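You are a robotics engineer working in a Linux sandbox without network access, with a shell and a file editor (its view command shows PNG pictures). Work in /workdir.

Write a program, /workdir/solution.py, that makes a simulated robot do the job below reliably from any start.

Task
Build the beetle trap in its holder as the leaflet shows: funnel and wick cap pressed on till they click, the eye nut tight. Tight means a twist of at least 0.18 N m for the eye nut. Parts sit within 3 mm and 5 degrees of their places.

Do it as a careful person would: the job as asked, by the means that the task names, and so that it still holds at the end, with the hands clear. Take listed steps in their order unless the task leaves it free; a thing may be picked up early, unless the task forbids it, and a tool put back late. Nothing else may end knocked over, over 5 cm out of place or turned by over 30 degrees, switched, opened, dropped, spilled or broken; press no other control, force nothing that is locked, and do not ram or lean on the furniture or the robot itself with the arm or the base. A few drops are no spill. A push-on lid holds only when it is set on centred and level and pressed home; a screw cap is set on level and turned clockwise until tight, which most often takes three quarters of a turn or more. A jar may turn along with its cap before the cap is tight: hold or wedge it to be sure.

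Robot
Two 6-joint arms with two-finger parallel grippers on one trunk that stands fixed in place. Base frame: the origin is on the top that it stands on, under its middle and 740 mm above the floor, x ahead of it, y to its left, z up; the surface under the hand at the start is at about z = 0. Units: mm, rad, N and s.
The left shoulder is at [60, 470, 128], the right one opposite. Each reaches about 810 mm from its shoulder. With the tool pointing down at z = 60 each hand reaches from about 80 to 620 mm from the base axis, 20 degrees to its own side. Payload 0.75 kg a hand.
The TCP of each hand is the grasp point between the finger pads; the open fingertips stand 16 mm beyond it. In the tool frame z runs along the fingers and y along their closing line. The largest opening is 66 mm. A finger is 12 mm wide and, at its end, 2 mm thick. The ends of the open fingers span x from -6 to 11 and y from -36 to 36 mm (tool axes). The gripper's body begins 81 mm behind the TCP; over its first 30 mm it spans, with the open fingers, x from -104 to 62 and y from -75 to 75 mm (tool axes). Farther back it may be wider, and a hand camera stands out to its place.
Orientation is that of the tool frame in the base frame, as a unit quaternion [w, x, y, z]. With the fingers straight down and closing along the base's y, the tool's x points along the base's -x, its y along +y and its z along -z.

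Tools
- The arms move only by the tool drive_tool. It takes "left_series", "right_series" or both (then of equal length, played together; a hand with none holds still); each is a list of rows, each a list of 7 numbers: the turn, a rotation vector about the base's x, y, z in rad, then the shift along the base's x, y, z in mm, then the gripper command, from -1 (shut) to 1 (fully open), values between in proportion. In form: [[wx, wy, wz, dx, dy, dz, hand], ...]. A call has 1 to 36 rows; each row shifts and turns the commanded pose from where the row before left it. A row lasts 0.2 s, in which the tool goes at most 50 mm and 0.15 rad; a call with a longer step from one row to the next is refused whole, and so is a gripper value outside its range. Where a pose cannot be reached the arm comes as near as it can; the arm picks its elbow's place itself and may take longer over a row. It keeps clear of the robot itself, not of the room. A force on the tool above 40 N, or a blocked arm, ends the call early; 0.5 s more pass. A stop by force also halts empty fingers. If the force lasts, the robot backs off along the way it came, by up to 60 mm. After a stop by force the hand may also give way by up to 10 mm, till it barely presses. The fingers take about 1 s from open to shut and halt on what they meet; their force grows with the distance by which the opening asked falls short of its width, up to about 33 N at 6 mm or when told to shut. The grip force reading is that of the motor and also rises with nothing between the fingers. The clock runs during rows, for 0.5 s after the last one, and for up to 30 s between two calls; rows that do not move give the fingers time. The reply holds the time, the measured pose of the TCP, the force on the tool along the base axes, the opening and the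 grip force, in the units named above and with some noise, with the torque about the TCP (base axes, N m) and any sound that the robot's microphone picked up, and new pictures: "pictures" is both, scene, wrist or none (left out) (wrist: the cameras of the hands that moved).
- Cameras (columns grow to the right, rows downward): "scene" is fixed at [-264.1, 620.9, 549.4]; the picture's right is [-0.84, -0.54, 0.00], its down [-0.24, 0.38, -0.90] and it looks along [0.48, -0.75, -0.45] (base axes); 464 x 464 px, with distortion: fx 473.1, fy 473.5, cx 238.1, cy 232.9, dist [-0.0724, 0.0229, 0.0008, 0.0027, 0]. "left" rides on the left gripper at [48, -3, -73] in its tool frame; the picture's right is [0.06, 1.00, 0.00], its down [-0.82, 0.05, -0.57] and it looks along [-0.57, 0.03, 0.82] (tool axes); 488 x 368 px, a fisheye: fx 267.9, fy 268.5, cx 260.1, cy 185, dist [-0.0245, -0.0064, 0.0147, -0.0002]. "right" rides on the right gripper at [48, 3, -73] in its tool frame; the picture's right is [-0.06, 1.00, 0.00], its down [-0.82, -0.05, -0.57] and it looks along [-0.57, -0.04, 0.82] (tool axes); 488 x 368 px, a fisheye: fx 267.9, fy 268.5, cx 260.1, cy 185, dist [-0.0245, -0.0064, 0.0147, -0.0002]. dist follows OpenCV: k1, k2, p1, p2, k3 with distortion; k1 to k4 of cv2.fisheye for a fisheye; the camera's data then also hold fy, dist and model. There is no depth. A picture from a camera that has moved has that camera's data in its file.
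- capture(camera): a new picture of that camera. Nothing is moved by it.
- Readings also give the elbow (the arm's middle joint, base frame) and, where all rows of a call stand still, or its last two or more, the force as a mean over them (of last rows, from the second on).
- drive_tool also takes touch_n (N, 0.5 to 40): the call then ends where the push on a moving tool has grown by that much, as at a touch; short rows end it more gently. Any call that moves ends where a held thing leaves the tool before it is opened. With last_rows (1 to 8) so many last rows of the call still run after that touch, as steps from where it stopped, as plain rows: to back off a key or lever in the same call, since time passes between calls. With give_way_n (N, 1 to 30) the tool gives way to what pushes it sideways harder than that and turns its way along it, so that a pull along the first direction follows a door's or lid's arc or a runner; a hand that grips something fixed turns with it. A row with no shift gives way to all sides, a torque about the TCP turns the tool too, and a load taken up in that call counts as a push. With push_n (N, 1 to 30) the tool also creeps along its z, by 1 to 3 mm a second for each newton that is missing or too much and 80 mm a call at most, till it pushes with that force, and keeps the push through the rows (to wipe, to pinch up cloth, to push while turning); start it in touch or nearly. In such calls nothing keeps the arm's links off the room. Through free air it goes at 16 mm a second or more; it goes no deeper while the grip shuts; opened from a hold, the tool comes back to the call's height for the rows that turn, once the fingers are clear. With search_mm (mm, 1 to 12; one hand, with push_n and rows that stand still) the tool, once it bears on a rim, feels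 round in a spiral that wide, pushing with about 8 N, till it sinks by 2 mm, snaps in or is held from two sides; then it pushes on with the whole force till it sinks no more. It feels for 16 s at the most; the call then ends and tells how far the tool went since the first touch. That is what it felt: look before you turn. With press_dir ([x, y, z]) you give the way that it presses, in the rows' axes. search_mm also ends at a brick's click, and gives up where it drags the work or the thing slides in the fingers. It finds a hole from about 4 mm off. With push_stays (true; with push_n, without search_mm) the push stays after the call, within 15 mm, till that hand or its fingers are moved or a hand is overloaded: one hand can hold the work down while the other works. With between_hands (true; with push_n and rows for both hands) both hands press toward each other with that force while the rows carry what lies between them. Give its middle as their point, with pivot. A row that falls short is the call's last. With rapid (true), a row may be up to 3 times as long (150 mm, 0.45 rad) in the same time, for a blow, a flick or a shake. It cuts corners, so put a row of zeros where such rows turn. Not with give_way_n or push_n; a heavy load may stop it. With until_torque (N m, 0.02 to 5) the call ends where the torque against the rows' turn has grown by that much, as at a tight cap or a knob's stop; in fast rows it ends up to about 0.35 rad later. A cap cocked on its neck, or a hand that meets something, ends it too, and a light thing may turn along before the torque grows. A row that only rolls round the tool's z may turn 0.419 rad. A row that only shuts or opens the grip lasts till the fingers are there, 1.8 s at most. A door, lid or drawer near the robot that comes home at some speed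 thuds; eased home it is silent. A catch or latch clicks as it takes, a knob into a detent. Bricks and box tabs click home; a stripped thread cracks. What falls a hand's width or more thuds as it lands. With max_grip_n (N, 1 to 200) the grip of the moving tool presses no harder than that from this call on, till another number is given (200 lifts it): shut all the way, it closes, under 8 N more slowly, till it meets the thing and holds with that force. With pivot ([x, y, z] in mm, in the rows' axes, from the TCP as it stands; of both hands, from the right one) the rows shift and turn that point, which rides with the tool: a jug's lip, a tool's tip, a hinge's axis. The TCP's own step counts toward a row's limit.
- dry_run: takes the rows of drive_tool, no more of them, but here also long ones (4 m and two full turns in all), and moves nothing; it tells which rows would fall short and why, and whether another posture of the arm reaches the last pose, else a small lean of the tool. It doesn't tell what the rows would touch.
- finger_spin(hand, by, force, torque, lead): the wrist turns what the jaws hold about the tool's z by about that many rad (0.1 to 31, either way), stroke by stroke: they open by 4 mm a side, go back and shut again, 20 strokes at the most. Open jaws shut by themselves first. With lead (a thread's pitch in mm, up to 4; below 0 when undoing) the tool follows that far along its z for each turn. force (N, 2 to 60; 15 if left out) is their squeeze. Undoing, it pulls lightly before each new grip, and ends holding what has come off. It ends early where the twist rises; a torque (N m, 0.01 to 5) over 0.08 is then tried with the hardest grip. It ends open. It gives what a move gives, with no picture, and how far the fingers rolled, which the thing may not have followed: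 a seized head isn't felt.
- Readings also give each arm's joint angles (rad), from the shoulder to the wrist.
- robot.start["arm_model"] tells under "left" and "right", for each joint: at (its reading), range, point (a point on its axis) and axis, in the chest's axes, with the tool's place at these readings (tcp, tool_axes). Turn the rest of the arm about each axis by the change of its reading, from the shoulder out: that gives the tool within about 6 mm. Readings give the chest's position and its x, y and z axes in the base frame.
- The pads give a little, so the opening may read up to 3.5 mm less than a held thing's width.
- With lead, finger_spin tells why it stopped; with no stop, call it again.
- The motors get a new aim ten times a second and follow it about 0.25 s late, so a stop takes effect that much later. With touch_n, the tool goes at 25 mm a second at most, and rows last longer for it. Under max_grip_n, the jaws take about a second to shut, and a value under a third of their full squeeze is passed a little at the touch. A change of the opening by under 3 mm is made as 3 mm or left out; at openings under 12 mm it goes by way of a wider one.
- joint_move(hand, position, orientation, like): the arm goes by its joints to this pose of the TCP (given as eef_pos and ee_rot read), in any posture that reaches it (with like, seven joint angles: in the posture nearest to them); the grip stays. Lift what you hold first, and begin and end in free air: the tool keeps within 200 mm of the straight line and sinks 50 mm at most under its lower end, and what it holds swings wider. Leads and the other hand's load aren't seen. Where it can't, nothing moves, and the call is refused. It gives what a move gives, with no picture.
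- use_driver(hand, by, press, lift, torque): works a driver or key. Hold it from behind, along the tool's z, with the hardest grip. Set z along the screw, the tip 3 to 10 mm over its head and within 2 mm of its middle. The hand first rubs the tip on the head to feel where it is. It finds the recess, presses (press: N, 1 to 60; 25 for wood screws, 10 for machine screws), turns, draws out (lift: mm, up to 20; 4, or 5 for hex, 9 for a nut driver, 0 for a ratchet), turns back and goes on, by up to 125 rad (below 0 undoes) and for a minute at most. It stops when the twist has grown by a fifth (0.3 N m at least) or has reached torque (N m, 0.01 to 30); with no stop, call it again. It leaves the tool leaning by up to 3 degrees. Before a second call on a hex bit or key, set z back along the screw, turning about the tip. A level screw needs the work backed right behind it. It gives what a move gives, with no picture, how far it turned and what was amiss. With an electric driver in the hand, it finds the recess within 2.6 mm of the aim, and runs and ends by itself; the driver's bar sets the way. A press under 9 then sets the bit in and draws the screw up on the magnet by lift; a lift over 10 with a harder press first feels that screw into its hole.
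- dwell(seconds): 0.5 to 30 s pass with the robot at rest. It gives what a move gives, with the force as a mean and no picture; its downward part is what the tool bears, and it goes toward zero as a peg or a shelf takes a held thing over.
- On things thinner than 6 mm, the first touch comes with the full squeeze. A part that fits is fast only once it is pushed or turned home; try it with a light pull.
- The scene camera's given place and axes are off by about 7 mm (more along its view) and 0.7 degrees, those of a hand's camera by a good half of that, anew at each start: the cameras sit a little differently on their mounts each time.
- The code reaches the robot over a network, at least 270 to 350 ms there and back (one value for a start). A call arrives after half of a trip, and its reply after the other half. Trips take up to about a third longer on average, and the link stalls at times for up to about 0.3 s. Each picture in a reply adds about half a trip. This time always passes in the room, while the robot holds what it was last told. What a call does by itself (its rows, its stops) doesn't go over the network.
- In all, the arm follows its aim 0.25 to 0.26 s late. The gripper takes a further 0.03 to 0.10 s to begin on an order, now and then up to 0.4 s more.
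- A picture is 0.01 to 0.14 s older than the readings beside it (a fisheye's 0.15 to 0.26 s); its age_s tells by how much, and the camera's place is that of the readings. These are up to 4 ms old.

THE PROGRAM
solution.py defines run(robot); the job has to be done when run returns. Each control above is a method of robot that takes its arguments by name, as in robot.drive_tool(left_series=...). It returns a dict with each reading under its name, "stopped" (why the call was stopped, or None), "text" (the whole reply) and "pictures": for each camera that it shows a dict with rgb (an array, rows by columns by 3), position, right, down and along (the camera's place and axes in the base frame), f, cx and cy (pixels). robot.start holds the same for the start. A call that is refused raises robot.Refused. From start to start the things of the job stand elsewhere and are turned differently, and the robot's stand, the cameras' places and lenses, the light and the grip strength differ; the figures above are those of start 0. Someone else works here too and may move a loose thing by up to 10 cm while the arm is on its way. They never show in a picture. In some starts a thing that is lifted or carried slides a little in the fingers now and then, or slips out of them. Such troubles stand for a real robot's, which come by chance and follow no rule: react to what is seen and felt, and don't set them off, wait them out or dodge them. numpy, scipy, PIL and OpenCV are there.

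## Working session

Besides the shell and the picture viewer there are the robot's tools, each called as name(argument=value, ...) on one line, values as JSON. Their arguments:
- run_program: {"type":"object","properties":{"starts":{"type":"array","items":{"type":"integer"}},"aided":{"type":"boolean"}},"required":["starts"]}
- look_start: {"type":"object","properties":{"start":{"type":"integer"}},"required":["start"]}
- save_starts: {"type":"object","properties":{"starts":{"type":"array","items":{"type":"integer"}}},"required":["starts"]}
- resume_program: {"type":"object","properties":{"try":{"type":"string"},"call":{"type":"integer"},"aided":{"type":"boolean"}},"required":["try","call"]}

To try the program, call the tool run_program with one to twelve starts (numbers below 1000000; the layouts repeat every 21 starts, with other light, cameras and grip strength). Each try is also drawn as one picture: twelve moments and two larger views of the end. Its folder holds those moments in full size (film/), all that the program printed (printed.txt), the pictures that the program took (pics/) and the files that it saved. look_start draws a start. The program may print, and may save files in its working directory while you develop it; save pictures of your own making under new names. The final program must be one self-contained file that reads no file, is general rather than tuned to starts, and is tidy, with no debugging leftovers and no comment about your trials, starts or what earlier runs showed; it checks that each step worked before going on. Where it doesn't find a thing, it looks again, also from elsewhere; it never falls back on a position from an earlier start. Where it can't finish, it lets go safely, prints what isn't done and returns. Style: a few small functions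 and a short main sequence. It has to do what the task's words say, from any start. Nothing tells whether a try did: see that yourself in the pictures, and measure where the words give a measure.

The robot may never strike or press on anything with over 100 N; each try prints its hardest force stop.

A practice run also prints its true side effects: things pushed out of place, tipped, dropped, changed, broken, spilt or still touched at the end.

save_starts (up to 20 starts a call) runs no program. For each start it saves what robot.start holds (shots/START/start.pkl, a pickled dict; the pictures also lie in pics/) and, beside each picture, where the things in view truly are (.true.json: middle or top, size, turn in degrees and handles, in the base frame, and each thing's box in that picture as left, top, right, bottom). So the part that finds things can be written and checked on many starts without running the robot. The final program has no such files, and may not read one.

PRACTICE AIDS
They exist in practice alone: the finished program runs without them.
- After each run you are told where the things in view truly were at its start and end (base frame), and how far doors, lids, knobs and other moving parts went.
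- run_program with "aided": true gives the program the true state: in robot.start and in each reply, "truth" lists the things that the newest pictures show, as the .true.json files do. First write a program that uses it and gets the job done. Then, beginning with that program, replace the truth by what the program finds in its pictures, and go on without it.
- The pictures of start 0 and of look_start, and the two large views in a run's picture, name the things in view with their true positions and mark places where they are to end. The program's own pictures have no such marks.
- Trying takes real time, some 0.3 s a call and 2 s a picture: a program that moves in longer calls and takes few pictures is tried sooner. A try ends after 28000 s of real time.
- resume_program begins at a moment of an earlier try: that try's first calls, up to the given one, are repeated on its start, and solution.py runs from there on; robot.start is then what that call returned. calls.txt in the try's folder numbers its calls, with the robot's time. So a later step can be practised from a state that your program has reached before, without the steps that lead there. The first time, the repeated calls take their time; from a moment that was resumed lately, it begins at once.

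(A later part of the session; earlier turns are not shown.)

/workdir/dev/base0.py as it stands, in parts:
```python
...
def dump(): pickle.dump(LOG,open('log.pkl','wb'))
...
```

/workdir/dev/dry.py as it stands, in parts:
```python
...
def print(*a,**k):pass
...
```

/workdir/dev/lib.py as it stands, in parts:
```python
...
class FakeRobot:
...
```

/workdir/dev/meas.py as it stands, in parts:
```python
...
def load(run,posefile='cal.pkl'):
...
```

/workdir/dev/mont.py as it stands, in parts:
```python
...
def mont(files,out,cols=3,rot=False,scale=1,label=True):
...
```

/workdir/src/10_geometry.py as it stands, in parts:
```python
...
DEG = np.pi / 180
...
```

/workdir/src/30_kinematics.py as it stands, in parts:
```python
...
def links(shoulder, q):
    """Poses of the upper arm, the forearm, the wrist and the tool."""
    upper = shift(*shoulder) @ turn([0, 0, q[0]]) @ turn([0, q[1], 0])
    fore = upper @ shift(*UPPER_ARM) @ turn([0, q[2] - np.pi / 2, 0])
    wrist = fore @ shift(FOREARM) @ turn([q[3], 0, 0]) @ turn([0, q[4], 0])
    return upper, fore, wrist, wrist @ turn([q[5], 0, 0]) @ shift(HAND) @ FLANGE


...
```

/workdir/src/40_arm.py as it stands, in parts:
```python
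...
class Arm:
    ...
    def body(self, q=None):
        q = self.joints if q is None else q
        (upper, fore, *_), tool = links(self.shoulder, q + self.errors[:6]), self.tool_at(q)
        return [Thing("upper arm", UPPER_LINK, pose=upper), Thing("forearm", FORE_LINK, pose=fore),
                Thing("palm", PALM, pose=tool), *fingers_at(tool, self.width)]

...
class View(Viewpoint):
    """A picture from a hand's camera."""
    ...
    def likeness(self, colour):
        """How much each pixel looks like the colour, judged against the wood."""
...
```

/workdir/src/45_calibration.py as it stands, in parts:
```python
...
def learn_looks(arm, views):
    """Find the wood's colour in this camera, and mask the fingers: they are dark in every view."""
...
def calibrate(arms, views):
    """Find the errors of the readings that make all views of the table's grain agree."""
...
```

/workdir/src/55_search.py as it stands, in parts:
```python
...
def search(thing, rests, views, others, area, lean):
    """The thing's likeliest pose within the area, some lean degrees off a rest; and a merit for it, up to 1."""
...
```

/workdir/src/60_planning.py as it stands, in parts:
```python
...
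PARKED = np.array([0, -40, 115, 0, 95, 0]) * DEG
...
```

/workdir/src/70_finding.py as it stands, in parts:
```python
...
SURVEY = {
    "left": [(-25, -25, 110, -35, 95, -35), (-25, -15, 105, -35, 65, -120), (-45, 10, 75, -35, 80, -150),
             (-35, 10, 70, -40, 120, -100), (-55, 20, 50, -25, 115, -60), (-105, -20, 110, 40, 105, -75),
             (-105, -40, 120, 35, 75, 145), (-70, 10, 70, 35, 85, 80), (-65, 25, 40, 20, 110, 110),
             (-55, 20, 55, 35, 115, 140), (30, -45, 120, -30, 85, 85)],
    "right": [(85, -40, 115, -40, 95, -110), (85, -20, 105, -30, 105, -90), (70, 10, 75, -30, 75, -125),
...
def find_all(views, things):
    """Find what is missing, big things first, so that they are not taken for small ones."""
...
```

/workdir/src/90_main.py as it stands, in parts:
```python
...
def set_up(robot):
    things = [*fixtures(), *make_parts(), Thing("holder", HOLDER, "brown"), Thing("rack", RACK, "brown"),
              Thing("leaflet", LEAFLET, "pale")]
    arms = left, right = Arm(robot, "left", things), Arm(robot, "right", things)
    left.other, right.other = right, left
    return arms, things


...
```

```bash
cd /workdir; cmp solution.py /tmp/final_v2.py && echo same; ls runs/055_start207 runs/055_start207/pics | head -40; cat dev/sh.py dev/k1.py dev/lib.py dev/c2.py
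```

```text
same
runs/055_start207:
calls.txt
film
film.png
pics
printed.txt
solution.py

runs/055_start207/pics:
000_left.json
000_left.png
000_right.json
000_right.png
000_scene.json
000_scene.png
006_left.json
006_left.png
009_left.json
009_left.png
011_left.json
011_left.png
014_left.json
014_left.png
016_left.json
016_left.png
019_left.json
019_left.png
023_left.json
023_left.png
026_left.json
026_left.png
028_left.json
028_left.png
031_left.json
031_left.png
035_left.json
035_left.png
038_right.json
038_right.png
040_right.json
import sys,glob,cv2,numpy as np
# sh.py RUN n1 n2 ... [cN columns] [sN tile size] : stack show pictures
run=sys.argv[1];ims=[];cols=4;size=400
for a in sys.argv[2:]:
    if a.startswith('c'):cols=int(a[1:]);continue
    if a.startswith('s'):size=int(a[1:]);continue
    if '_' in a:run=a;continue
    f=glob.glob(f'/workdir/runs/{run}/show_{int(a):03d}_*.jpg')
    if not f:print('no',a);continue
    im=cv2.imread(f[0]);ims+=[im[:,k:k+480] for k in range(0,im.shape[1],480)]
while len(ims)%cols:ims.append(0*ims[0])
ims=[cv2.resize(i,(size,size),interpolation=cv2.INTER_AREA) for i in ims]
cv2.imwrite('/workdir/m.png',np.vstack([np.hstack(ims[i:i+cols]) for i in range(0,len(ims),cols)]))
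from lib import *
def from_ck(run,tag):
    st=pickle.load(open(f'/workdir/runs/{run}/ck_{tag}.pkl','rb'))
    arms,things=set_up(FakeRobot(pickle.load(open('/workdir/data/s0/start.pkl','rb'))))
    for t in things:t.pose=st['things'].get(t.name);t.joined=t.name in st['joined'];t.slot=st['slots'][t.name]
    for a,d in zip(arms,st['arms']):
        for k in d:
            if k not in('lens','load'):setattr(a,k,d[k])
    return arms,things
def put(arm,deg):
    q=np.array(deg)*DEG;arm.read=links(arm.shoulder,q)[3];arm.goal=q;return q
def nearest(arm,q=None):
    out=[]
    for b in arm.body(q):
        P=carry(b.pose,b.shape.cloud);T=cKDTree(P)
        out+=[(round(T.query(carry(t.pose,t.shape.cloud))[0].min()),b.name,t.name) for t in known(arm.things)+arm.other.body() if t is not arm.load]
        out.append((round(P[:,2].min()),b.name,'table'))
    return sorted(out)[:5]
if __name__=='__main__':
    arms,things=from_ck('046_start34','nut')
    L=[l.split() for l in open('/workdir/runs/046_start34/joints.txt')]
    for l in L:
        if int(l[0]) in(1026,1027):
            v=np.array(l[5:],float).reshape(6,6);a=arms[int(l[1])];put(a,v[5]/DEG);print(l[:5],a.pose[:3,3],nearest(a),Space(a).clearance(a.joints,66))
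"""offline loading of the sources and of recorded runs"""
import pickle,sys,time,glob,os
sys.path.insert(0,'/workdir/dev')
from mont import mont
for f in sorted(glob.glob('/workdir/src/*.py')):exec(compile(open(f).read(),f,'exec'))
np.set_printoptions(precision=2,suppress=True,linewidth=170)
import traceback
DBG=SHOW=CHECKPOINT=KEEP=lambda *a:None
class FakeRobot:
    def __init__(s,start):s.start=start
def load_survey(s,fresh=False):
    L=pickle.load(open(f'/workdir/data/s{s}/log.pkl','rb'));r=FakeRobot(pickle.load(open(f'/workdir/data/s{s}/start.pkl','rb')))
    things=[];arms=[Arm(r,'left',things),Arm(r,'right',things)];arms[0].other,arms[1].other=arms[::-1];views=[View(arms[l['side']=='right'],l['reply']['pictures'][l['side']]) for l in L]
    f=f'/workdir/data/calib{s}.pkl'
    if fresh or not os.path.exists(f):
        calibrate(arms,views);pickle.dump(([a.errors for a in arms],[v.pose for v in views]),open(f,'wb'))
    else:
        E,P=pickle.load(open(f,'rb'))
        for a,e in zip(arms,E):a.errors=e;learn_looks(a,[v for v in views if v.arm is a])
        for v,p in zip(views,P):v.pose=p
    truth={}
    for l in L:
        for t in l['reply'].get('truth',[]):truth[(t['name'],tuple(t['centre']) if t['name']=='trap fin' else 0)]=t
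    return arms,views,list(truth.values())
SHAPES={'catch jar':JAR,'drain strainer':STRAINER,'trap fin':FIN,'trap roof':ROOF,'lure vial':VIAL,'trap funnel':FUNNEL,'eye nut':NUT,'wick cap':CAP}
def overlay(v,things,size=400,half=None,others=(),label='',draw=True):
    uv=[seen_edges(v,t,[*things,*others,*v.hands])[1] for t in things];al=np.vstack(uv)
    if not len(al):al=v.pixels(things[0].middle)[None]
    if half==0:al=uv[0] if len(uv[0]) else al
    c=(al.max(0)+al.min(0))/2;h=half or (al.max(0)-al.min(0)).max()*.55+6
    s=size/(2*h)*(-1 if v.pose[2,1]>0 else 1);M=np.array([[s,0,size/2-s*c[0]],[0,s,size/2-s*c[1]]])
    im=cv2.warpAffine(np.ascontiguousarray(v.rgb[...,::-1]),M,(size,size),flags=cv2.INTER_CUBIC);im=(255*(im/255.)**.75).astype(np.uint8)
    for u,col in zip(uv,itertools.cycle([(255,255,0),(0,255,0),(0,255,255),(255,128,128)])):
        for p in (u@M[:,:2].T+M[:,2])[:9999*draw]:cv2.circle(im,tuple(int(x*8) for x in p),6,col,-1,cv2.LINE_AA,3)
    cv2.putText(im,str(label),(3,14),0,.45,(0,255,255),1);return im
def true_pose(t):
    n=t['name'];c=t['centre'];T=shift(*c)@about(Z_AXIS,t['yaw'])
    if n=='eye nut':return T@about(X_AXIS,t['tilt'])@shift(0,0,-25.5)
    if t['tilt']>2:return None
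    return T@shift(0,0,-t['size'][2]/2)
def load_world(s):
    r=FakeRobot(pickle.load(open(f'/workdir/data/s{s}/start.pkl','rb')));arms,things=set_up(r);st=pickle.load(open(f'/workdir/data/world{s}.pkl','rb'))
    for t in things:t.pose=st['things'].get(t.name)
    for a,e,w in zip(arms,st['errors'],st['wood']):a.errors,a.wood=e,w
    return arms,things
def load_show(run,n):
    """arms, kit things, views, and the record (with slacks, others rebuilt) of a recorded fit or KEEP"""
    d=pickle.load(open(f'/workdir/runs/{run}/show_{n:03d}.pkl','rb'))
    f=f'/workdir/runs/{run}/start.pkl'
    r=FakeRobot(pickle.load(open(f if os.path.exists(f) else '/workdir/data/s0/start.pkl','rb')));arms,things=set_up(r)
    ck=glob.glob(f'/workdir/runs/{run}/ck_*.pkl')
    if ck and not os.path.exists(f):
        for a,x in zip(arms,pickle.load(open(ck[0],'rb'))['arms']):a.lens.__dict__=x['lens'];a.mount=x['mount']
    def T(t):
        name,shape,colour,pose=t
        for k in things:
            if k.name==name and k.pose is None or k.name==name and not isinstance(k,Part):k.pose=pose;return k
        return Thing(name,eval(shape) if shape else None,colour,pose)
    al=[T(t) for t in d['things']]
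    for a in arms:
        if a.side in d['arms']:a.errors,a.wood=d['arms'][a.side]
    views=[]
    for v in d['views']:
        a=arms[v['side']=='right']
        V=View(a,dict(r.start['pictures'][a.side],rgb=v['rgb']),[Thing(t[0],eval(t[1]),None,t[3]) for t in v['hands']]);V.pose=v['pose'];V.joints=v['joints'];V.masked=v['masked'];views.append(V)
    mem=[*al,*views];d['all']=al
    if 'slacks' in d:
        S=[]
        for m,axes,sizes in d['slacks']:
            k=Slack([mem[i] for i in m],axes,0,0);k.sizes=sizes;S.append(k)
        d['slacks']=S;d['others']=[al[i] for i in d['others']];d['result']={mem[i]:p for i,p in d['result'].items()}
    return arms,things,views,d
def build_to(things,last):
    """nominal poses of the trap up to and including the named part"""
    N=lambda k:named(things,k);H=N('holder').pose;H=min((H@Q for Q in QUARTERS),key=lambda T:-T[0,0]);F=H@shift(z=74.5);R=F@about(Z_AXIS,-90)@shift(z=160.5)
    for n,p in [('jar',H@shift(z=8)),('strainer',H@shift(z=11)),('funnel',F),*[(f'fin {k+1}',F@QUARTERS[k]@shift(39,0,42.5)) for k in range(4)],('roof',R),('nut',R@shift(z=24)),('vial',R@shift(30,-30,-29)),('cap',R@shift(30,-30,21))]:
        N(n).pose=p;N(n).joined=True
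        if n==last:break
    return N
import lib
from lib import *
from c1 import truth
NAMES={'jar':'catch jar','strainer':'drain strainer','fin':'trap fin','roof':'trap roof','vial':'lure vial','funnel':'trap funnel','nut':'eye nut','cap':'wick cap'}
for run in sys.argv[1:]:
    arms,things,views,d=load_show(run,1)
    if len(views)<20:print(run,'no survey');continue
    old={t.name:t.pose for t in things}
    for t in things[4:]:t.pose=None
    log=[];lib.DBG=lambda *a:log.append('%s %02d'%(a[1][:4],100*a[2]))
    find_all(views,things);bad=[]
    tr=truth(run) if os.path.exists(f'/workdir/runs/{run}/truth.pkl') else []
    for t in things[4:]:
        if t.pose is None:bad.append(t.name+'?');continue
        c=[x['centre'] for x in tr if x['name']==NAMES.get(t.name.split()[0])] or ([carry(old[t.name],t.shape.middle)] if old[t.name] is not None else [])
        if c:
            e=min(np.linalg.norm(x-t.middle) for x in c)
            if e>6:bad.append('%s:%d'%(t.name,e))
    print(run[:3],run[9:],*log,'|',*bad,flush=True)
```

View /workdir/runs/055_start207/film.png

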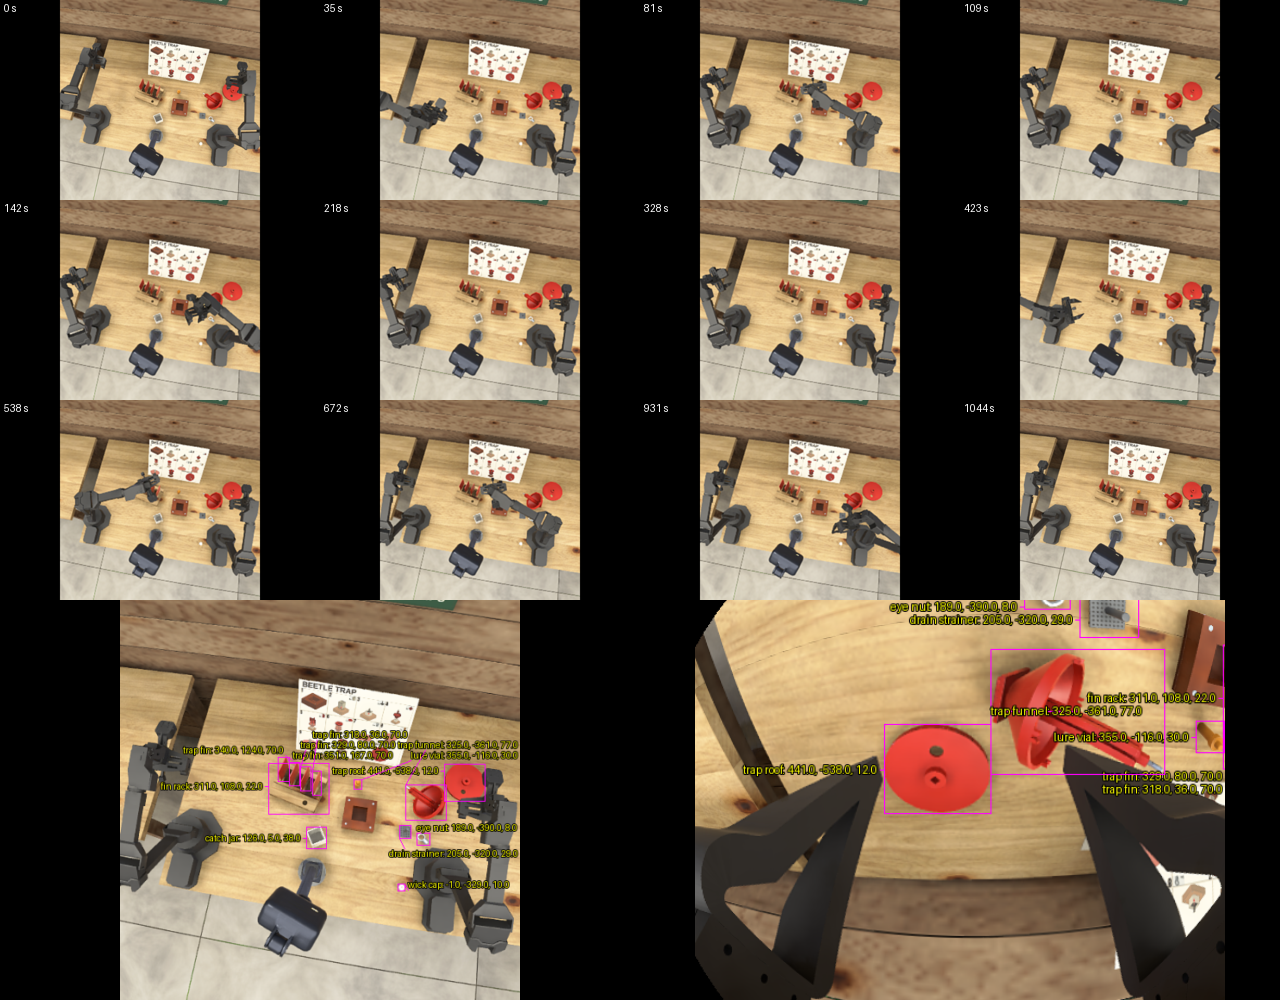

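```bash
cd /workdir && cat runs/055_start207/pics/006_left.json; echo; cat dev/mont.py; ls runs/055_start207/pics/*.png | wc -l; head -12 runs/055_start207/calls.txt; python - <<'E'
import pickle
s=pickle.load(open('/workdir/data/s0/start.pkl','rb'))
print({k:(v if k!='rgb' else v.shape) for k,v in s['pictures']['left'].items()})
print(s.keys())
E
ls shots | tr '\n' ' '; ls data | tr '\n' ' '
```

```text
{"position": [190.1, 308.0, 362.0], "right": [-0.2478, 0.8579, -0.4503], "down": [0.9125, 0.3628, 0.1891], "along": [0.3256, -0.3639, -0.8726], "f": 267.9, "cx": 260.1, "cy": 185.0, "fy": 268.5, "dist": [-0.0245, -0.0064, 0.0147, -0.0002], "model": "fisheye", "age_s": 0.178}
import sys,cv2,numpy as np
def mont(files,out,cols=3,rot=False,scale=1,label=True):
    ims=[]
    for f in files:
        im=cv2.imread(f) if isinstance(f,str) else f.copy()
        if rot: im=np.ascontiguousarray(im[::-1,::-1])
        if scale!=1: im=cv2.resize(im,None,fx=scale,fy=scale,interpolation=cv2.INTER_CUBIC)
        if label and isinstance(f,str): cv2.putText(im,f.split('/')[-1][:-4],(3,14),0,0.5,(0,255,255),1)
        ims.append(im)
    h=max(i.shape[0] for i in ims);w=max(i.shape[1] for i in ims)
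    ims=[cv2.copyMakeBorder(i,0,h-i.shape[0],0,w-i.shape[1],0) for i in ims]
    while len(ims)%cols: ims.append(np.zeros_like(ims[0]))
    cv2.imwrite(out,np.vstack([np.hstack(ims[i:i+cols]) for i in range(0,len(ims),cols)]))
if __name__=='__main__':
    a=sys.argv[1:];mont(a[4:],a[0],int(a[1]),a[2]=='1',float(a[3]))
140
1 3.7 s drive_tool
2 4.9 s drive_tool
3 8.3 s drive_tool
4 12.2 s drive_tool
5 12.5 s capture
6 16.8 s drive_tool
7 17.1 s capture
8 21.1 s drive_tool
9 21.4 s capture
10 24.4 s drive_tool
11 24.7 s capture
12 27.9 s drive_tool
{'position': array([296. ,  85.9, 331.4]), 'right': array([-0.0597,  0.9981,  0.0143]), 'down': array([0.8221, 0.041 , 0.568 ]), 'along': array([ 0.5663,  0.0456, -0.823 ]), 'f': 267.9, 'cx': 260.1, 'cy': 185.0, 'fy': 268.5, 'dist': array([-0.0245, -0.0064,  0.0147, -0.0002]), 'model': 'fisheye', 'age_s': 0.16, 'rgb': (368, 488, 3)}
dict_keys(['stopped', 'text', 't', 'left_eef_pos', 'left_ee_rot', 'left_wrist_force', 'left_torque', 'left_grip_width', 'left_gripper_force', 'left_joint angles', 'left_elbow', 'right_eef_pos', 'right_ee_rot', 'right_wrist_force', 'right_torque', 'right_grip_width', 'right_gripper_force', 'right_joint angles', 'right_elbow', 'chest position', 'chest axes', 'truth', 'pictures', 'arm_model'])
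0 1 10 100 101 102 103 104 105 106 107 108 109 11 110 111 112 113 114 115 116 117 118 119 12 120 121 122 123 124 125 126 127 128 129 13 130 131 132 133 134 135 136 137 138 139 14 140 141 142 143 144 145 146 147 148 149 15 150 151 152 153 154 155 156 157 158 159 16 17 18 19 2 20 3 4 5 6 7 8 9 cal0.pkl cal1.pkl cal10.pkl cal11.pkl cal12.pkl cal13.pkl cal14.pkl cal15.pkl cal16.pkl cal17.pkl cal18.pkl cal19.pkl cal2.pkl cal20.pkl cal3.pkl cal4.pkl cal5.pkl cal6.pkl cal7.pkl cal8.pkl cal9.pkl calib0.pkl calib1.pkl calib10.pkl calib11.pkl calib12.pkl calib13.pkl calib14.pkl calib15.pkl calib16.pkl calib17.pkl calib18.pkl calib19.pkl calib2.pkl calib20.pkl calib3.pkl calib4.pkl calib5.pkl calib6.pkl calib7.pkl calib8.pkl calib9.pkl found0.pkl found1.pkl found10.pkl found11.pkl found12.pkl found13.pkl found14.pkl found15.pkl found16.pkl found17.pkl found18.pkl found19.pkl found2.pkl found20.pkl found3.pkl found4.pkl found5.pkl found6.pkl found7.pkl found8.pkl found9.pkl s0 s1 s10 s11 s12 s13 s14 s15 s16 s17 s18 s19 s2 s20 s3 s4 s5 s6 s7 s8 s9 selfhit.pkl selfhit2.pkl world0.pkl world1.pkl world10.pkl world11.pkl world12.pkl world13.pkl world14.pkl world15.pkl world16.pkl world17.pkl world18.pkl world19.pkl world2.pkl world20.pkl world3.pkl world4.pkl world5.pkl world6.pkl world7.pkl world8.pkl world9.pkl 
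```

save_starts(starts=[200,201,202,203,204,205,206,207,208,209,210,211])

```text
shots/200: start.pkl, pics/000_scene.true.json, pics/000_right.true.json, pics/000_left.true.json
shots/201: start.pkl, pics/000_scene.true.json, pics/000_right.true.json, pics/000_left.true.json
shots/202: start.pkl, pics/000_scene.true.json, pics/000_right.true.json, pics/000_left.true.json
shots/203: start.pkl, pics/000_scene.true.json, pics/000_right.true.json, pics/000_left.true.json
shots/204: start.pkl, pics/000_scene.true.json, pics/000_right.true.json, pics/000_left.true.json
shots/205: start.pkl, pics/000_scene.true.json, pics/000_right.true.json, pics/000_left.true.json
shots/206: start.pkl, pics/000_scene.true.json, pics/000_right.true.json, pics/000_left.true.json
shots/207: start.pkl, pics/000_scene.true.json, pics/000_right.true.json, pics/000_left.true.json
shots/208: start.pkl, pics/000_scene.true.json, pics/000_right.true.json, pics/000_left.true.json
shots/209: start.pkl, pics/000_scene.true.json, pics/000_right.true.json, pics/000_left.true.json
shots/210: start.pkl, pics/000_scene.true.json, pics/000_right.true.json, pics/000_left.true.json
shots/211: start.pkl, pics/000_scene.true.json, pics/000_right.true.json, pics/000_left.true.json
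```

```bash
cd /workdir/dev && cat > u1.py <<'E'
"""first survey of an unaided run, from its pics"""
import lib,json,re
from lib import *
def pic(f):
    p={k:(np.array(v) if isinstance(v,list) else v) for k,v in json.load(open(f[:-4]+'.json')).items()}
    p['rgb']=np.ascontiguousarray(cv2.imread(f)[...,::-1]);return p
def load_run(run,n=25):
    s=run.split('start')[1];D=f'/workdir/runs/{run}/pics/'
    st=dict(pickle.load(open('/workdir/data/s0/start.pkl','rb')))
    f=[x for x in (f'/workdir/runs/{run}/start.pkl',f'/workdir/shots/{s}/start.pkl') if os.path.exists(x)][0]
    arms,things=set_up(FakeRobot(pickle.load(open(f,'rb'))))
    fs=[f for f in sorted(glob.glob(D+'*.png')) if '/000_' not in f][:n]
    views=[]
    for f in fs:
        a=arms['right' in f]
        a.other.read=links(a.other.shoulder,PARKED if a.side=='left' else np.array(SURVEY['left'][-1])*DEG)[3]
        views.append(View(a,pic(f),a.other.body()))
    c=f'/workdir/data/cal_{run}.pkl'
    if not os.path.exists(c):
        calibrate(arms,views);pickle.dump(([a.errors for a in arms],[v.pose for v in views]),open(c,'wb'))
    else:
        E,P=pickle.load(open(c,'rb'))
        for a,e in zip(arms,E):a.errors=e;learn_looks(a,[v for v in views if v.arm is a])
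        for v,p in zip(views,P):v.pose=p
    return arms,things,views
if __name__=='__main__':
  for run in sys.argv[1:]:
    arms,things,views=load_run(run)
    log=[];lib.DBG=lambda *a:log.append('%s %02d'%(a[1][:4],100*a[2]))
    find_all(views,things)
    print(run,[a.wood for a in arms],*log,'|',*[t.name+'?' for t in things if t.pose is None],flush=True)
    lib.DBG=lambda *a:None
    sel=[views[k] for k in (2,6,8,11,13,14)]
    mont([x for v in sel for x in (v.rgb[...,::-1],np.uint8(255*np.dstack([v.likeness('pale')]*3)))],'/workdir/m.png',4,True,.7)
E
export OMP_NUM_THREADS=1 OPENBLAS_NUM_THREADS=1; grep -n "DBG(" ../src/*.py | cut -c1-150; python u1.py 055_start207
```

```text
../src/60_planning.py:145:        DBG("RESYNC", gap(arm.tool_at(end), arm.pose))
../src/70_finding.py:61:    DBG("find", thing.name, merit, pose is not None and pose[:3, 3], pose is not None and tilt_of(pose))
../src/75_handling.py:189:        DBG("take", gap(part.pose @ grip.pose, arm.pose))
../src/75_handling.py:191:    DBG("grip", part.name, arm.width, grip.width, arm.reply[arm.side + "_gripper_force"])
../src/75_handling.py:231:    DBG("set down", gap(tool, arm.pose))
../src/75_handling.py:239:    DBG("over table", part.name, move.arm.side, move.way[-1][:3, 3])
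../src/75_handling.py:252:            DBG("moves", part.name, *[(m.arm.side, round(slant(m.way[-1] @ m.grip.pose))) for m in moves])
../src/80_joining.py:79:        DBG("measured", self.part.name, gap(shift(), self.offset))
../src/80_joining.py:101:            DBG("follow", offset[:3, 3], gap(offset, self.offset))
../src/80_joining.py:119:            DBG("press", force, gap(shift(), self.offset), arm.reply[arm.side + "_wrist_force"])
../src/80_joining.py:123:        DBG("relaxed", gap(shift(), self.offset), arm.reply[arm.side + "_wrist_force"])
../src/80_joining.py:210:        DBG("stud", steps[(outer - inner).argmax()], (outer - inner).max(), gap(shift(), self.offset))
../src/82_nut.py:29:        DBG("eye", gap(shift(), self.offset))
../src/82_nut.py:37:        DBG("twist", turned / DEG, gap(arm.tool_at(self.stand()), arm.pose)[:3], arm.reply[arm.side + "_torque"][2], arm.reply[arm
../src/82_nut.py:47:        DBG("grip", arm.width, gap(arm.tool_at(self.stand()), arm.pose), arm.reply[arm.side + "_torque"][2], arm.reply[arm.side + 
../src/90_main.py:70:            DBG("TROUBLE", trouble)
../src/90_main.py:95:        DBG(traceback.format_exc())
055_start207 [array([ 0.  , -0.15], dtype=float32), array([ 0.18, -0.32], dtype=float32)] roof 65 fin  55 funn 63 hold 57 leaf 36 jar 27 stra 53 cap 62 nut 66 vial 53 | jar? leaflet?
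```

View /workdir/m.png

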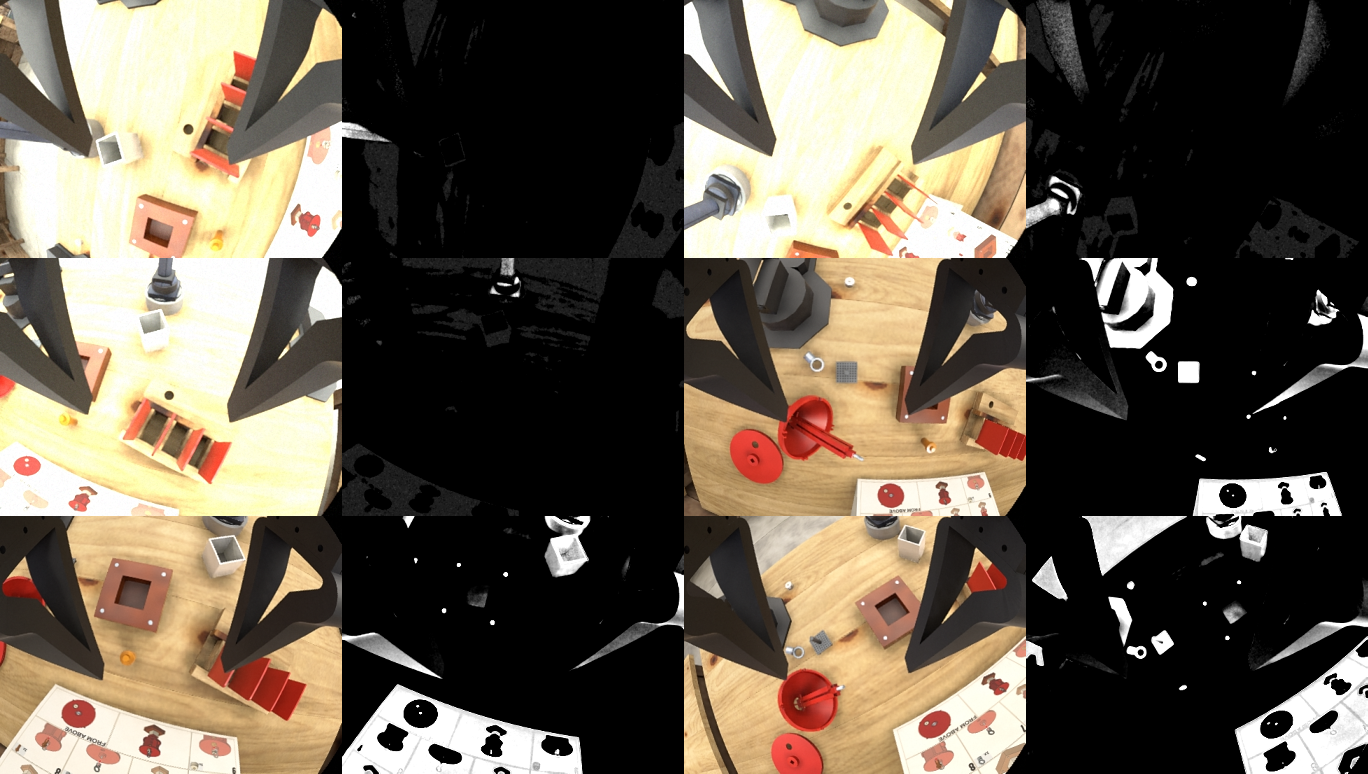

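```bash
cd /workdir/dev && cat > u2.py <<'E'
import glob,cv2,numpy as np,re
R={}
for f in glob.glob('/workdir/shots/*/pics/000_[lr]*.png')+glob.glob('/workdir/runs/*/pics/000_[lr]*.png'):
    m=re.search(r'(?:shots/|start)(\d+)/pics/000_(.)',f);k=(int(m[1]),m[2])
    if k in R:continue
    im=cv2.imread(f)[:150,100:400].reshape(-1,3)[:,::-1]
    R[k]=((im[:,0]>248).mean(),(im[:,1]>248).mean(),np.median(im,0))
print(len(R))
for k in sorted(R,key=lambda k:-R[k][2][1])[:22]:print(k,np.round(R[k][:2],2),R[k][2])
print('dark');
for k in sorted(R,key=lambda k:R[k][2][1])[:8]:print(k,np.round(R[k][:2],2),R[k][2])
E
python u2.py
```

```text
296
(207, 'l') [0.81 0.81] [254. 254. 227.]
(129, 'r') [0.86 0.6 ] [255. 254. 186.]
(135, 'l') [0.69 0.65] [254. 254. 202.]
(135, 'r') [0.61 0.46] [254. 243. 185.]
(34, 'l') [0.67 0.24] [251. 240. 182.]
(101, 'l') [0.65 0.46] [254. 239. 169.]
(46, 'l') [0.04 0.13] [242. 230. 165.]
(203, 'l') [0.55 0.32] [251. 227. 168.]
(14, 'l') [0.71 0.11] [254. 219. 150.]
(132, 'l') [0.64 0.03] [254. 218. 154.]
(72, 'r') [0.58 0.07] [252. 218. 157.]
(9, 'l') [0.61 0.06] [252. 216. 148.]
(34, 'r') [0.59 0.23] [253. 206. 143.]
(203, 'r') [0.48 0.29] [242. 202. 143.]
(15, 'l') [0.09 0.  ] [237. 200. 139.]
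(19, 'l') [0. 0.] [233. 197. 138.]
(1, 'r') [0. 0.] [224. 195. 145.]
(15, 'r') [0. 0.] [216. 191. 138.]
(72, 'l') [0. 0.] [228. 190. 131.]
(105, 'l') [0.39 0.01] [239. 188. 126.]
(121, 'r') [0.24 0.  ] [237. 188. 137.]
(16, 'l') [0.01 0.  ] [227. 187. 130.]
dark
(2, 'r') [0.01 0.  ] [171.  71.  56.]
(3, 'l') [0. 0.] [107.  72.  48.]
(102, 'r') [0.04 0.  ] [102.  72.  50.]
(13, 'l') [0. 0.] [96. 73. 49.]
(7, 'r') [0. 0.] [130.  79.  59.]
(40, 'l') [0. 0.] [119.  81.  53.]
(28, 'r') [0. 0.] [155.  83.  56.]
(102, 'l') [0. 0.] [104.  84.  61.]
```

save_starts(starts=[1000,1001,1002,1003,1004,1005,1006,1007,1008,1009,1010,1011,1012,1013,1014,1015,1016,1017,1018,1019])

```text
shots/1000: start.pkl, pics/000_scene.true.json, pics/000_right.true.json, pics/000_left.true.json
shots/1001: start.pkl, pics/000_scene.true.json, pics/000_right.true.json, pics/000_left.true.json
shots/1002: start.pkl, pics/000_scene.true.json, pics/000_right.true.json, pics/000_left.true.json
shots/1003: start.pkl, pics/000_scene.true.json, pics/000_right.true.json, pics/000_left.true.json
shots/1004: start.pkl, pics/000_scene.true.json, pics/000_right.true.json, pics/000_left.true.json
shots/1005: start.pkl, pics/000_scene.true.json, pics/000_right.true.json, pics/000_left.true.json
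shots/1006: start.pkl, pics/000_scene.true.json, pics/000_right.true.json, pics/000_left.true.json
shots/1007: start.pkl, pics/000_scene.true.json, pics/000_right.true.json, pics/000_left.true.json
shots/1008: start.pkl, pics/000_scene.true.json, pics/000_right.true.json, pics/000_left.true.json
shots/1009: start.pkl, pics/000_scene.true.json, pics/000_right.true.json, pics/000_left.true.json
shots/1010: start.pkl, pics/000_scene.true.json, pics/000_right.true.json, pics/000_left.true.json
shots/1011: start.pkl, pics/000_scene.true.json, pics/000_right.true.json, pics/000_left.true.json
shots/1012: start.pkl, pics/000_scene.true.json, pics/000_right.true.json, pics/000_left.true.json
shots/1013: start.pkl, pics/000_scene.true.json, pics/000_right.true.json, pics/000_left.true.json
shots/1014: start.pkl, pics/000_scene.true.json, pics/000_right.true.json, pics/000_left.true.json
shots/1015: start.pkl, pics/000_scene.true.json, pics/000_right.true.json, pics/000_left.true.json
shots/1016: start.pkl, pics/000_scene.true.json, pics/000_right.true.json, pics/000_left.true.json
shots/1017: start.pkl, pics/000_scene.true.json, pics/000_right.true.json, pics/000_left.true.json
shots/1018: start.pkl, pics/000_scene.true.json, pics/000_right.true.json, pics/000_left.true.json
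shots/1019: start.pkl, pics/000_scene.true.json, pics/000_right.true.json, pics/000_left.true.json
```

save_starts(starts=[1020,1021,1022,1023,1024,1025,1026,1027,1028,1029,1030,1031,1032,1033,1034,1035,1036,1037,1038,1039])

```text
shots/1020: start.pkl, pics/000_scene.true.json, pics/000_right.true.json, pics/000_left.true.json
shots/1021: start.pkl, pics/000_scene.true.json, pics/000_right.true.json, pics/000_left.true.json
shots/1022: start.pkl, pics/000_scene.true.json, pics/000_right.true.json, pics/000_left.true.json
shots/1023: start.pkl, pics/000_scene.true.json, pics/000_right.true.json, pics/000_left.true.json
shots/1024: start.pkl, pics/000_scene.true.json, pics/000_right.true.json, pics/000_left.true.json
shots/1025: start.pkl, pics/000_scene.true.json, pics/000_right.true.json, pics/000_left.true.json
shots/1026: start.pkl, pics/000_scene.true.json, pics/000_right.true.json, pics/000_left.true.json
shots/1027: start.pkl, pics/000_scene.true.json, pics/000_right.true.json, pics/000_left.true.json
shots/1028: start.pkl, pics/000_scene.true.json, pics/000_right.true.json, pics/000_left.true.json
shots/1029: start.pkl, pics/000_scene.true.json, pics/000_right.true.json, pics/000_left.true.json
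shots/1030: start.pkl, pics/000_scene.true.json, pics/000_right.true.json, pics/000_left.true.json
shots/1031: start.pkl, pics/000_scene.true.json, pics/000_right.true.json, pics/000_left.true.json
shots/1032: start.pkl, pics/000_scene.true.json, pics/000_right.true.json, pics/000_left.true.json
shots/1033: start.pkl, pics/000_scene.true.json, pics/000_right.true.json, pics/000_left.true.json
shots/1034: start.pkl, pics/000_scene.true.json, pics/000_right.true.json, pics/000_left.true.json
shots/1035: start.pkl, pics/000_scene.true.json, pics/000_right.true.json, pics/000_left.true.json
shots/1036: start.pkl, pics/000_scene.true.json, pics/000_right.true.json, pics/000_left.true.json
shots/1037: start.pkl, pics/000_scene.true.json, pics/000_right.true.json, pics/000_left.true.json
shots/1038: start.pkl, pics/000_scene.true.json, pics/000_right.true.json, pics/000_left.true.json
shots/1039: start.pkl, pics/000_scene.true.json, pics/000_right.true.json, pics/000_left.true.json
```

save_starts(starts=[1040,1041,1042,1043,1044,1045,1046,1047,1048,1049,1050,1051,1052,1053,1054,1055,1056,1057,1058,1059])

```text
shots/1040: start.pkl, pics/000_scene.true.json, pics/000_right.true.json, pics/000_left.true.json
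shots/1041: start.pkl, pics/000_scene.true.json, pics/000_right.true.json, pics/000_left.true.json
shots/1042: start.pkl, pics/000_scene.true.json, pics/000_right.true.json, pics/000_left.true.json
shots/1043: start.pkl, pics/000_scene.true.json, pics/000_right.true.json, pics/000_left.true.json
shots/1044: start.pkl, pics/000_scene.true.json, pics/000_right.true.json, pics/000_left.true.json
shots/1045: start.pkl, pics/000_scene.true.json, pics/000_right.true.json, pics/000_left.true.json
shots/1046: start.pkl, pics/000_scene.true.json, pics/000_right.true.json, pics/000_left.true.json
shots/1047: start.pkl, pics/000_scene.true.json, pics/000_right.true.json, pics/000_left.true.json
shots/1048: start.pkl, pics/000_scene.true.json, pics/000_right.true.json, pics/000_left.true.json
shots/1049: start.pkl, pics/000_scene.true.json, pics/000_right.true.json, pics/000_left.true.json
shots/1050: start.pkl, pics/000_scene.true.json, pics/000_right.true.json, pics/000_left.true.json
shots/1051: start.pkl, pics/000_scene.true.json, pics/000_right.true.json, pics/000_left.true.json
shots/1052: start.pkl, pics/000_scene.true.json, pics/000_right.true.json, pics/000_left.true.json
shots/1053: start.pkl, pics/000_scene.true.json, pics/000_right.true.json, pics/000_left.true.json
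shots/1054: start.pkl, pics/000_scene.true.json, pics/000_right.true.json, pics/000_left.true.json
shots/1055: start.pkl, pics/000_scene.true.json, pics/000_right.true.json, pics/000_left.true.json
shots/1056: start.pkl, pics/000_scene.true.json, pics/000_right.true.json, pics/000_left.true.json
shots/1057: start.pkl, pics/000_scene.true.json, pics/000_right.true.json, pics/000_left.true.json
shots/1058: start.pkl, pics/000_scene.true.json, pics/000_right.true.json, pics/000_left.true.json
shots/1059: start.pkl, pics/000_scene.true.json, pics/000_right.true.json, pics/000_left.true.json
```

save_starts(starts=[1060,1061,1062,1063,1064,1065,1066,1067,1068,1069,1070,1071,1072,1073,1074,1075,1076,1077,1078,1079])

```text
shots/1060: start.pkl, pics/000_scene.true.json, pics/000_right.true.json, pics/000_left.true.json
shots/1061: start.pkl, pics/000_scene.true.json, pics/000_right.true.json, pics/000_left.true.json
shots/1062: start.pkl, pics/000_scene.true.json, pics/000_right.true.json, pics/000_left.true.json
shots/1063: start.pkl, pics/000_scene.true.json, pics/000_right.true.json, pics/000_left.true.json
shots/1064: start.pkl, pics/000_scene.true.json, pics/000_right.true.json, pics/000_left.true.json
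shots/1065: start.pkl, pics/000_scene.true.json, pics/000_right.true.json, pics/000_left.true.json
shots/1066: start.pkl, pics/000_scene.true.json, pics/000_right.true.json, pics/000_left.true.json
shots/1067: start.pkl, pics/000_scene.true.json, pics/000_right.true.json, pics/000_left.true.json
shots/1068: start.pkl, pics/000_scene.true.json, pics/000_right.true.json, pics/000_left.true.json
shots/1069: start.pkl, pics/000_scene.true.json, pics/000_right.true.json, pics/000_left.true.json
shots/1070: start.pkl, pics/000_scene.true.json, pics/000_right.true.json, pics/000_left.true.json
shots/1071: start.pkl, pics/000_scene.true.json, pics/000_right.true.json, pics/000_left.true.json
shots/1072: start.pkl, pics/000_scene.true.json, pics/000_right.true.json, pics/000_left.true.json
shots/1073: start.pkl, pics/000_scene.true.json, pics/000_right.true.json, pics/000_left.true.json
shots/1074: start.pkl, pics/000_scene.true.json, pics/000_right.true.json, pics/000_left.true.json
shots/1075: start.pkl, pics/000_scene.true.json, pics/000_right.true.json, pics/000_left.true.json
shots/1076: start.pkl, pics/000_scene.true.json, pics/000_right.true.json, pics/000_left.true.json
shots/1077: start.pkl, pics/000_scene.true.json, pics/000_right.true.json, pics/000_left.true.json
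shots/1078: start.pkl, pics/000_scene.true.json, pics/000_right.true.json, pics/000_left.true.json
shots/1079: start.pkl, pics/000_scene.true.json, pics/000_right.true.json, pics/000_left.true.json
```

save_starts(starts=[1080,1081,1082,1083,1084,1085,1086,1087,1088,1089,1090,1091,1092,1093,1094,1095,1096,1097,1098,1099])

```text
shots/1080: start.pkl, pics/000_scene.true.json, pics/000_right.true.json, pics/000_left.true.json
shots/1081: start.pkl, pics/000_scene.true.json, pics/000_right.true.json, pics/000_left.true.json
shots/1082: start.pkl, pics/000_scene.true.json, pics/000_right.true.json, pics/000_left.true.json
shots/1083: start.pkl, pics/000_scene.true.json, pics/000_right.true.json, pics/000_left.true.json
shots/1084: start.pkl, pics/000_scene.true.json, pics/000_right.true.json, pics/000_left.true.json
shots/1085: start.pkl, pics/000_scene.true.json, pics/000_right.true.json, pics/000_left.true.json
shots/1086: start.pkl, pics/000_scene.true.json, pics/000_right.true.json, pics/000_left.true.json
shots/1087: start.pkl, pics/000_scene.true.json, pics/000_right.true.json, pics/000_left.true.json
shots/1088: start.pkl, pics/000_scene.true.json, pics/000_right.true.json, pics/000_left.true.json
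shots/1089: start.pkl, pics/000_scene.true.json, pics/000_right.true.json, pics/000_left.true.json
shots/1090: start.pkl, pics/000_scene.true.json, pics/000_right.true.json, pics/000_left.true.json
shots/1091: start.pkl, pics/000_scene.true.json, pics/000_right.true.json, pics/000_left.true.json
shots/1092: start.pkl, pics/000_scene.true.json, pics/000_right.true.json, pics/000_left.true.json
shots/1093: start.pkl, pics/000_scene.true.json, pics/000_right.true.json, pics/000_left.true.json
shots/1094: start.pkl, pics/000_scene.true.json, pics/000_right.true.json, pics/000_left.true.json
shots/1095: start.pkl, pics/000_scene.true.json, pics/000_right.true.json, pics/000_left.true.json
shots/1096: start.pkl, pics/000_scene.true.json, pics/000_right.true.json, pics/000_left.true.json
shots/1097: start.pkl, pics/000_scene.true.json, pics/000_right.true.json, pics/000_left.true.json
shots/1098: start.pkl, pics/000_scene.true.json, pics/000_right.true.json, pics/000_left.true.json
shots/1099: start.pkl, pics/000_scene.true.json, pics/000_right.true.json, pics/000_left.true.json
```

```bash
cd /workdir/dev && python u2.py && python - <<'E'
import glob,cv2,numpy as np,re
from mont import mont
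R={}
for f in glob.glob('/workdir/shots/*/pics/000_[lr]*.png'):
    im=cv2.imread(f)[:150,100:400].reshape(-1,3)[:,::-1];R[f]=np.median(im,0)[1:].sum()
fs=sorted(R,key=lambda k:-R[k]);fs=fs[:12]+fs[-4:]
ims=[]
for f in fs:
    im=cv2.imread(f)[::-1,::-1].copy();cv2.putText(im,f.split('/')[3]+f[-9:-4],(5,30),0,1,(255,0,0),2);ims.append(im)
mont(ims,'/workdir/m.png',4,False,.65)
E
```

```text
496
(207, 'l') [0.81 0.81] [254. 254. 227.]
(129, 'r') [0.86 0.6 ] [255. 254. 186.]
(135, 'l') [0.69 0.65] [254. 254. 202.]
(135, 'r') [0.61 0.46] [254. 243. 185.]
(34, 'l') [0.67 0.24] [251. 240. 182.]
(101, 'l') [0.65 0.46] [254. 239. 169.]
(46, 'l') [0.04 0.13] [242. 230. 165.]
(203, 'l') [0.55 0.32] [251. 227. 168.]
(1000, 'l') [0.58 0.15] [254. 222. 149.]
(14, 'l') [0.71 0.11] [254. 219. 150.]
(132, 'l') [0.64 0.03] [254. 218. 154.]
(72, 'r') [0.58 0.07] [252. 218. 157.]
(9, 'l') [0.61 0.06] [252. 216. 148.]
(1031, 'l') [0.53 0.05] [251. 216. 150.]
(1013, 'l') [0. 0.] [220. 208. 158.]
(34, 'r') [0.59 0.23] [253. 206. 143.]
(1095, 'r') [0.61 0.18] [253. 202. 134.]
(203, 'r') [0.48 0.29] [242. 202. 143.]
(15, 'l') [0.09 0.  ] [237. 200. 139.]
(1086, 'r') [0.46 0.16] [245. 200. 142.]
(19, 'l') [0. 0.] [233. 197. 138.]
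(1, 'r') [0. 0.] [224. 195. 145.]
dark
(1053, 'l') [0. 0.] [98. 61. 42.]
(1032, 'l') [0. 0.] [97. 69. 49.]
(2, 'r') [0.01 0.  ] [171.  71.  56.]
(3, 'l') [0. 0.] [107.  72.  48.]
(102, 'r') [0.04 0.  ] [102.  72.  50.]
(13, 'l') [0. 0.] [96. 73. 49.]
(7, 'r') [0. 0.] [130.  79.  59.]
(40, 'l') [0. 0.] [119.  81.  53.]
```

View /workdir/m.png

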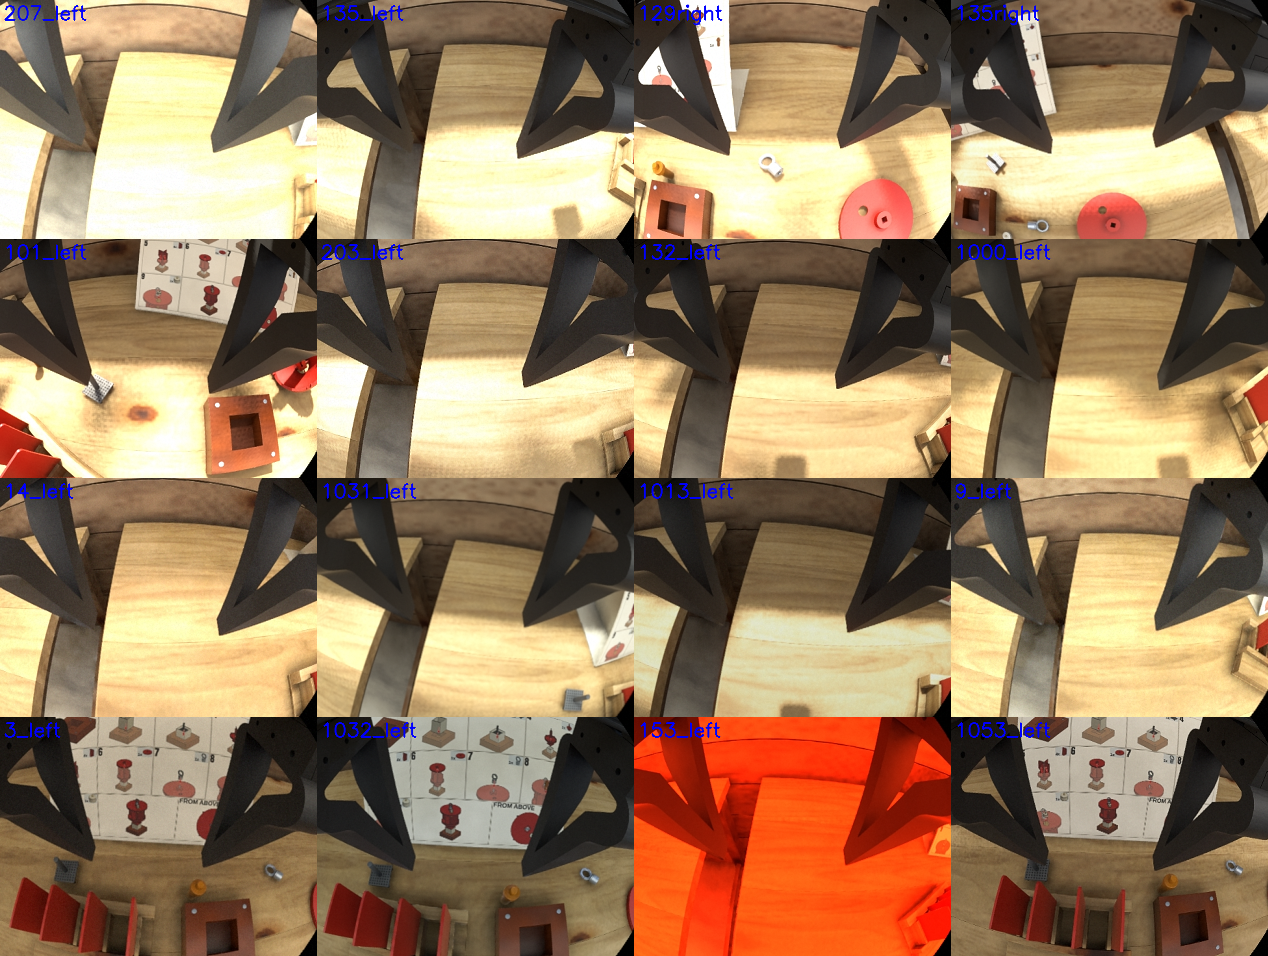

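```bash
cd /workdir/dev && python - <<'E'
import glob,cv2,numpy as np,re
from mont import mont
R={}
for f in glob.glob('/workdir/shots/*/pics/000_[lr]*.png')+glob.glob('/workdir/runs/*/pics/000_[lr]*.png'):
    m=re.search(r'(?:shots/|start)(\d+)/pics/000_(.)',f);k=(int(m[1]),m[2])
    if k in R:continue
    im=cv2.imread(f)[:150,100:400].reshape(-1,3)[:,::-1];L=np.log(im+8.);R[k]=np.median(L[:,[0,2]]-L[:,1:2],0).round(2),np.median(im,0)
for c in (0,1):
    ks=sorted(R,key=lambda k:R[k][0][c])
    print([(k,*R[k][0]) for k in ks[:5]+ks[-6:]].__repr__().replace('np.float64',''))
im=cv2.imread('/workdir/shots/153/pics/000_left.png')
print(np.percentile(im.reshape(-1,3),[5,25,50,75,95,99.9],axis=0))
ims=[im,*[cv2.cvtColor(cv2.normalize(im[...,k],None,0,255,cv2.NORM_MINMAX),8) for k in (2,1,0)],cv2.imread('/workdir/shots/153/pics/000_right.png'),cv2.imread('/workdir/shots/153/pics/000_scene.png')[::-1,::-1][:368]]
mont(ims,'/workdir/m.png',3,True,.8)
E
```

```text
[((207, 'l'), (0.0), (-0.11)), ((129, 'r'), (0.0), (-0.24)), ((135, 'l'), (0.0), (-0.15)), ((135, 'r'), (0.04), (-0.22)), ((1013, 'l'), (0.05), (-0.25)), ((1010, 'l'), (0.3), (-0.38)), ((142, 'l'), (0.33), (-0.42)), ((28, 'r'), (0.33), (-0.44)), ((42, 'r'), (0.35), (-0.39)), ((2, 'r'), (0.6), (-0.37)), ((153, 'l'), (0.99), (-1.3))]
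[((153, 'l'), (0.99), (-1.3)), ((1096, 'r'), (0.22), (-0.49)), ((1060, 'l'), (0.24), (-0.45)), ((1030, 'l'), (0.23), (-0.44)), ((1087, 'l'), (0.28), (-0.44)), ((203, 'l'), (0.07), (-0.23)), ((34, 'l'), (0.05), (-0.23)), ((135, 'r'), (0.04), (-0.22)), ((19, 'l'), (0.11), (-0.21)), ((135, 'l'), (0.0), (-0.15)), ((207, 'l'), (0.0), (-0.11))]
[[  1.  15. 115.]
 [  4.  28. 179.]
 [ 14.  69. 254.]
 [ 19.  90. 255.]
 [ 23. 101. 255.]
 [ 58. 160. 255.]]
```

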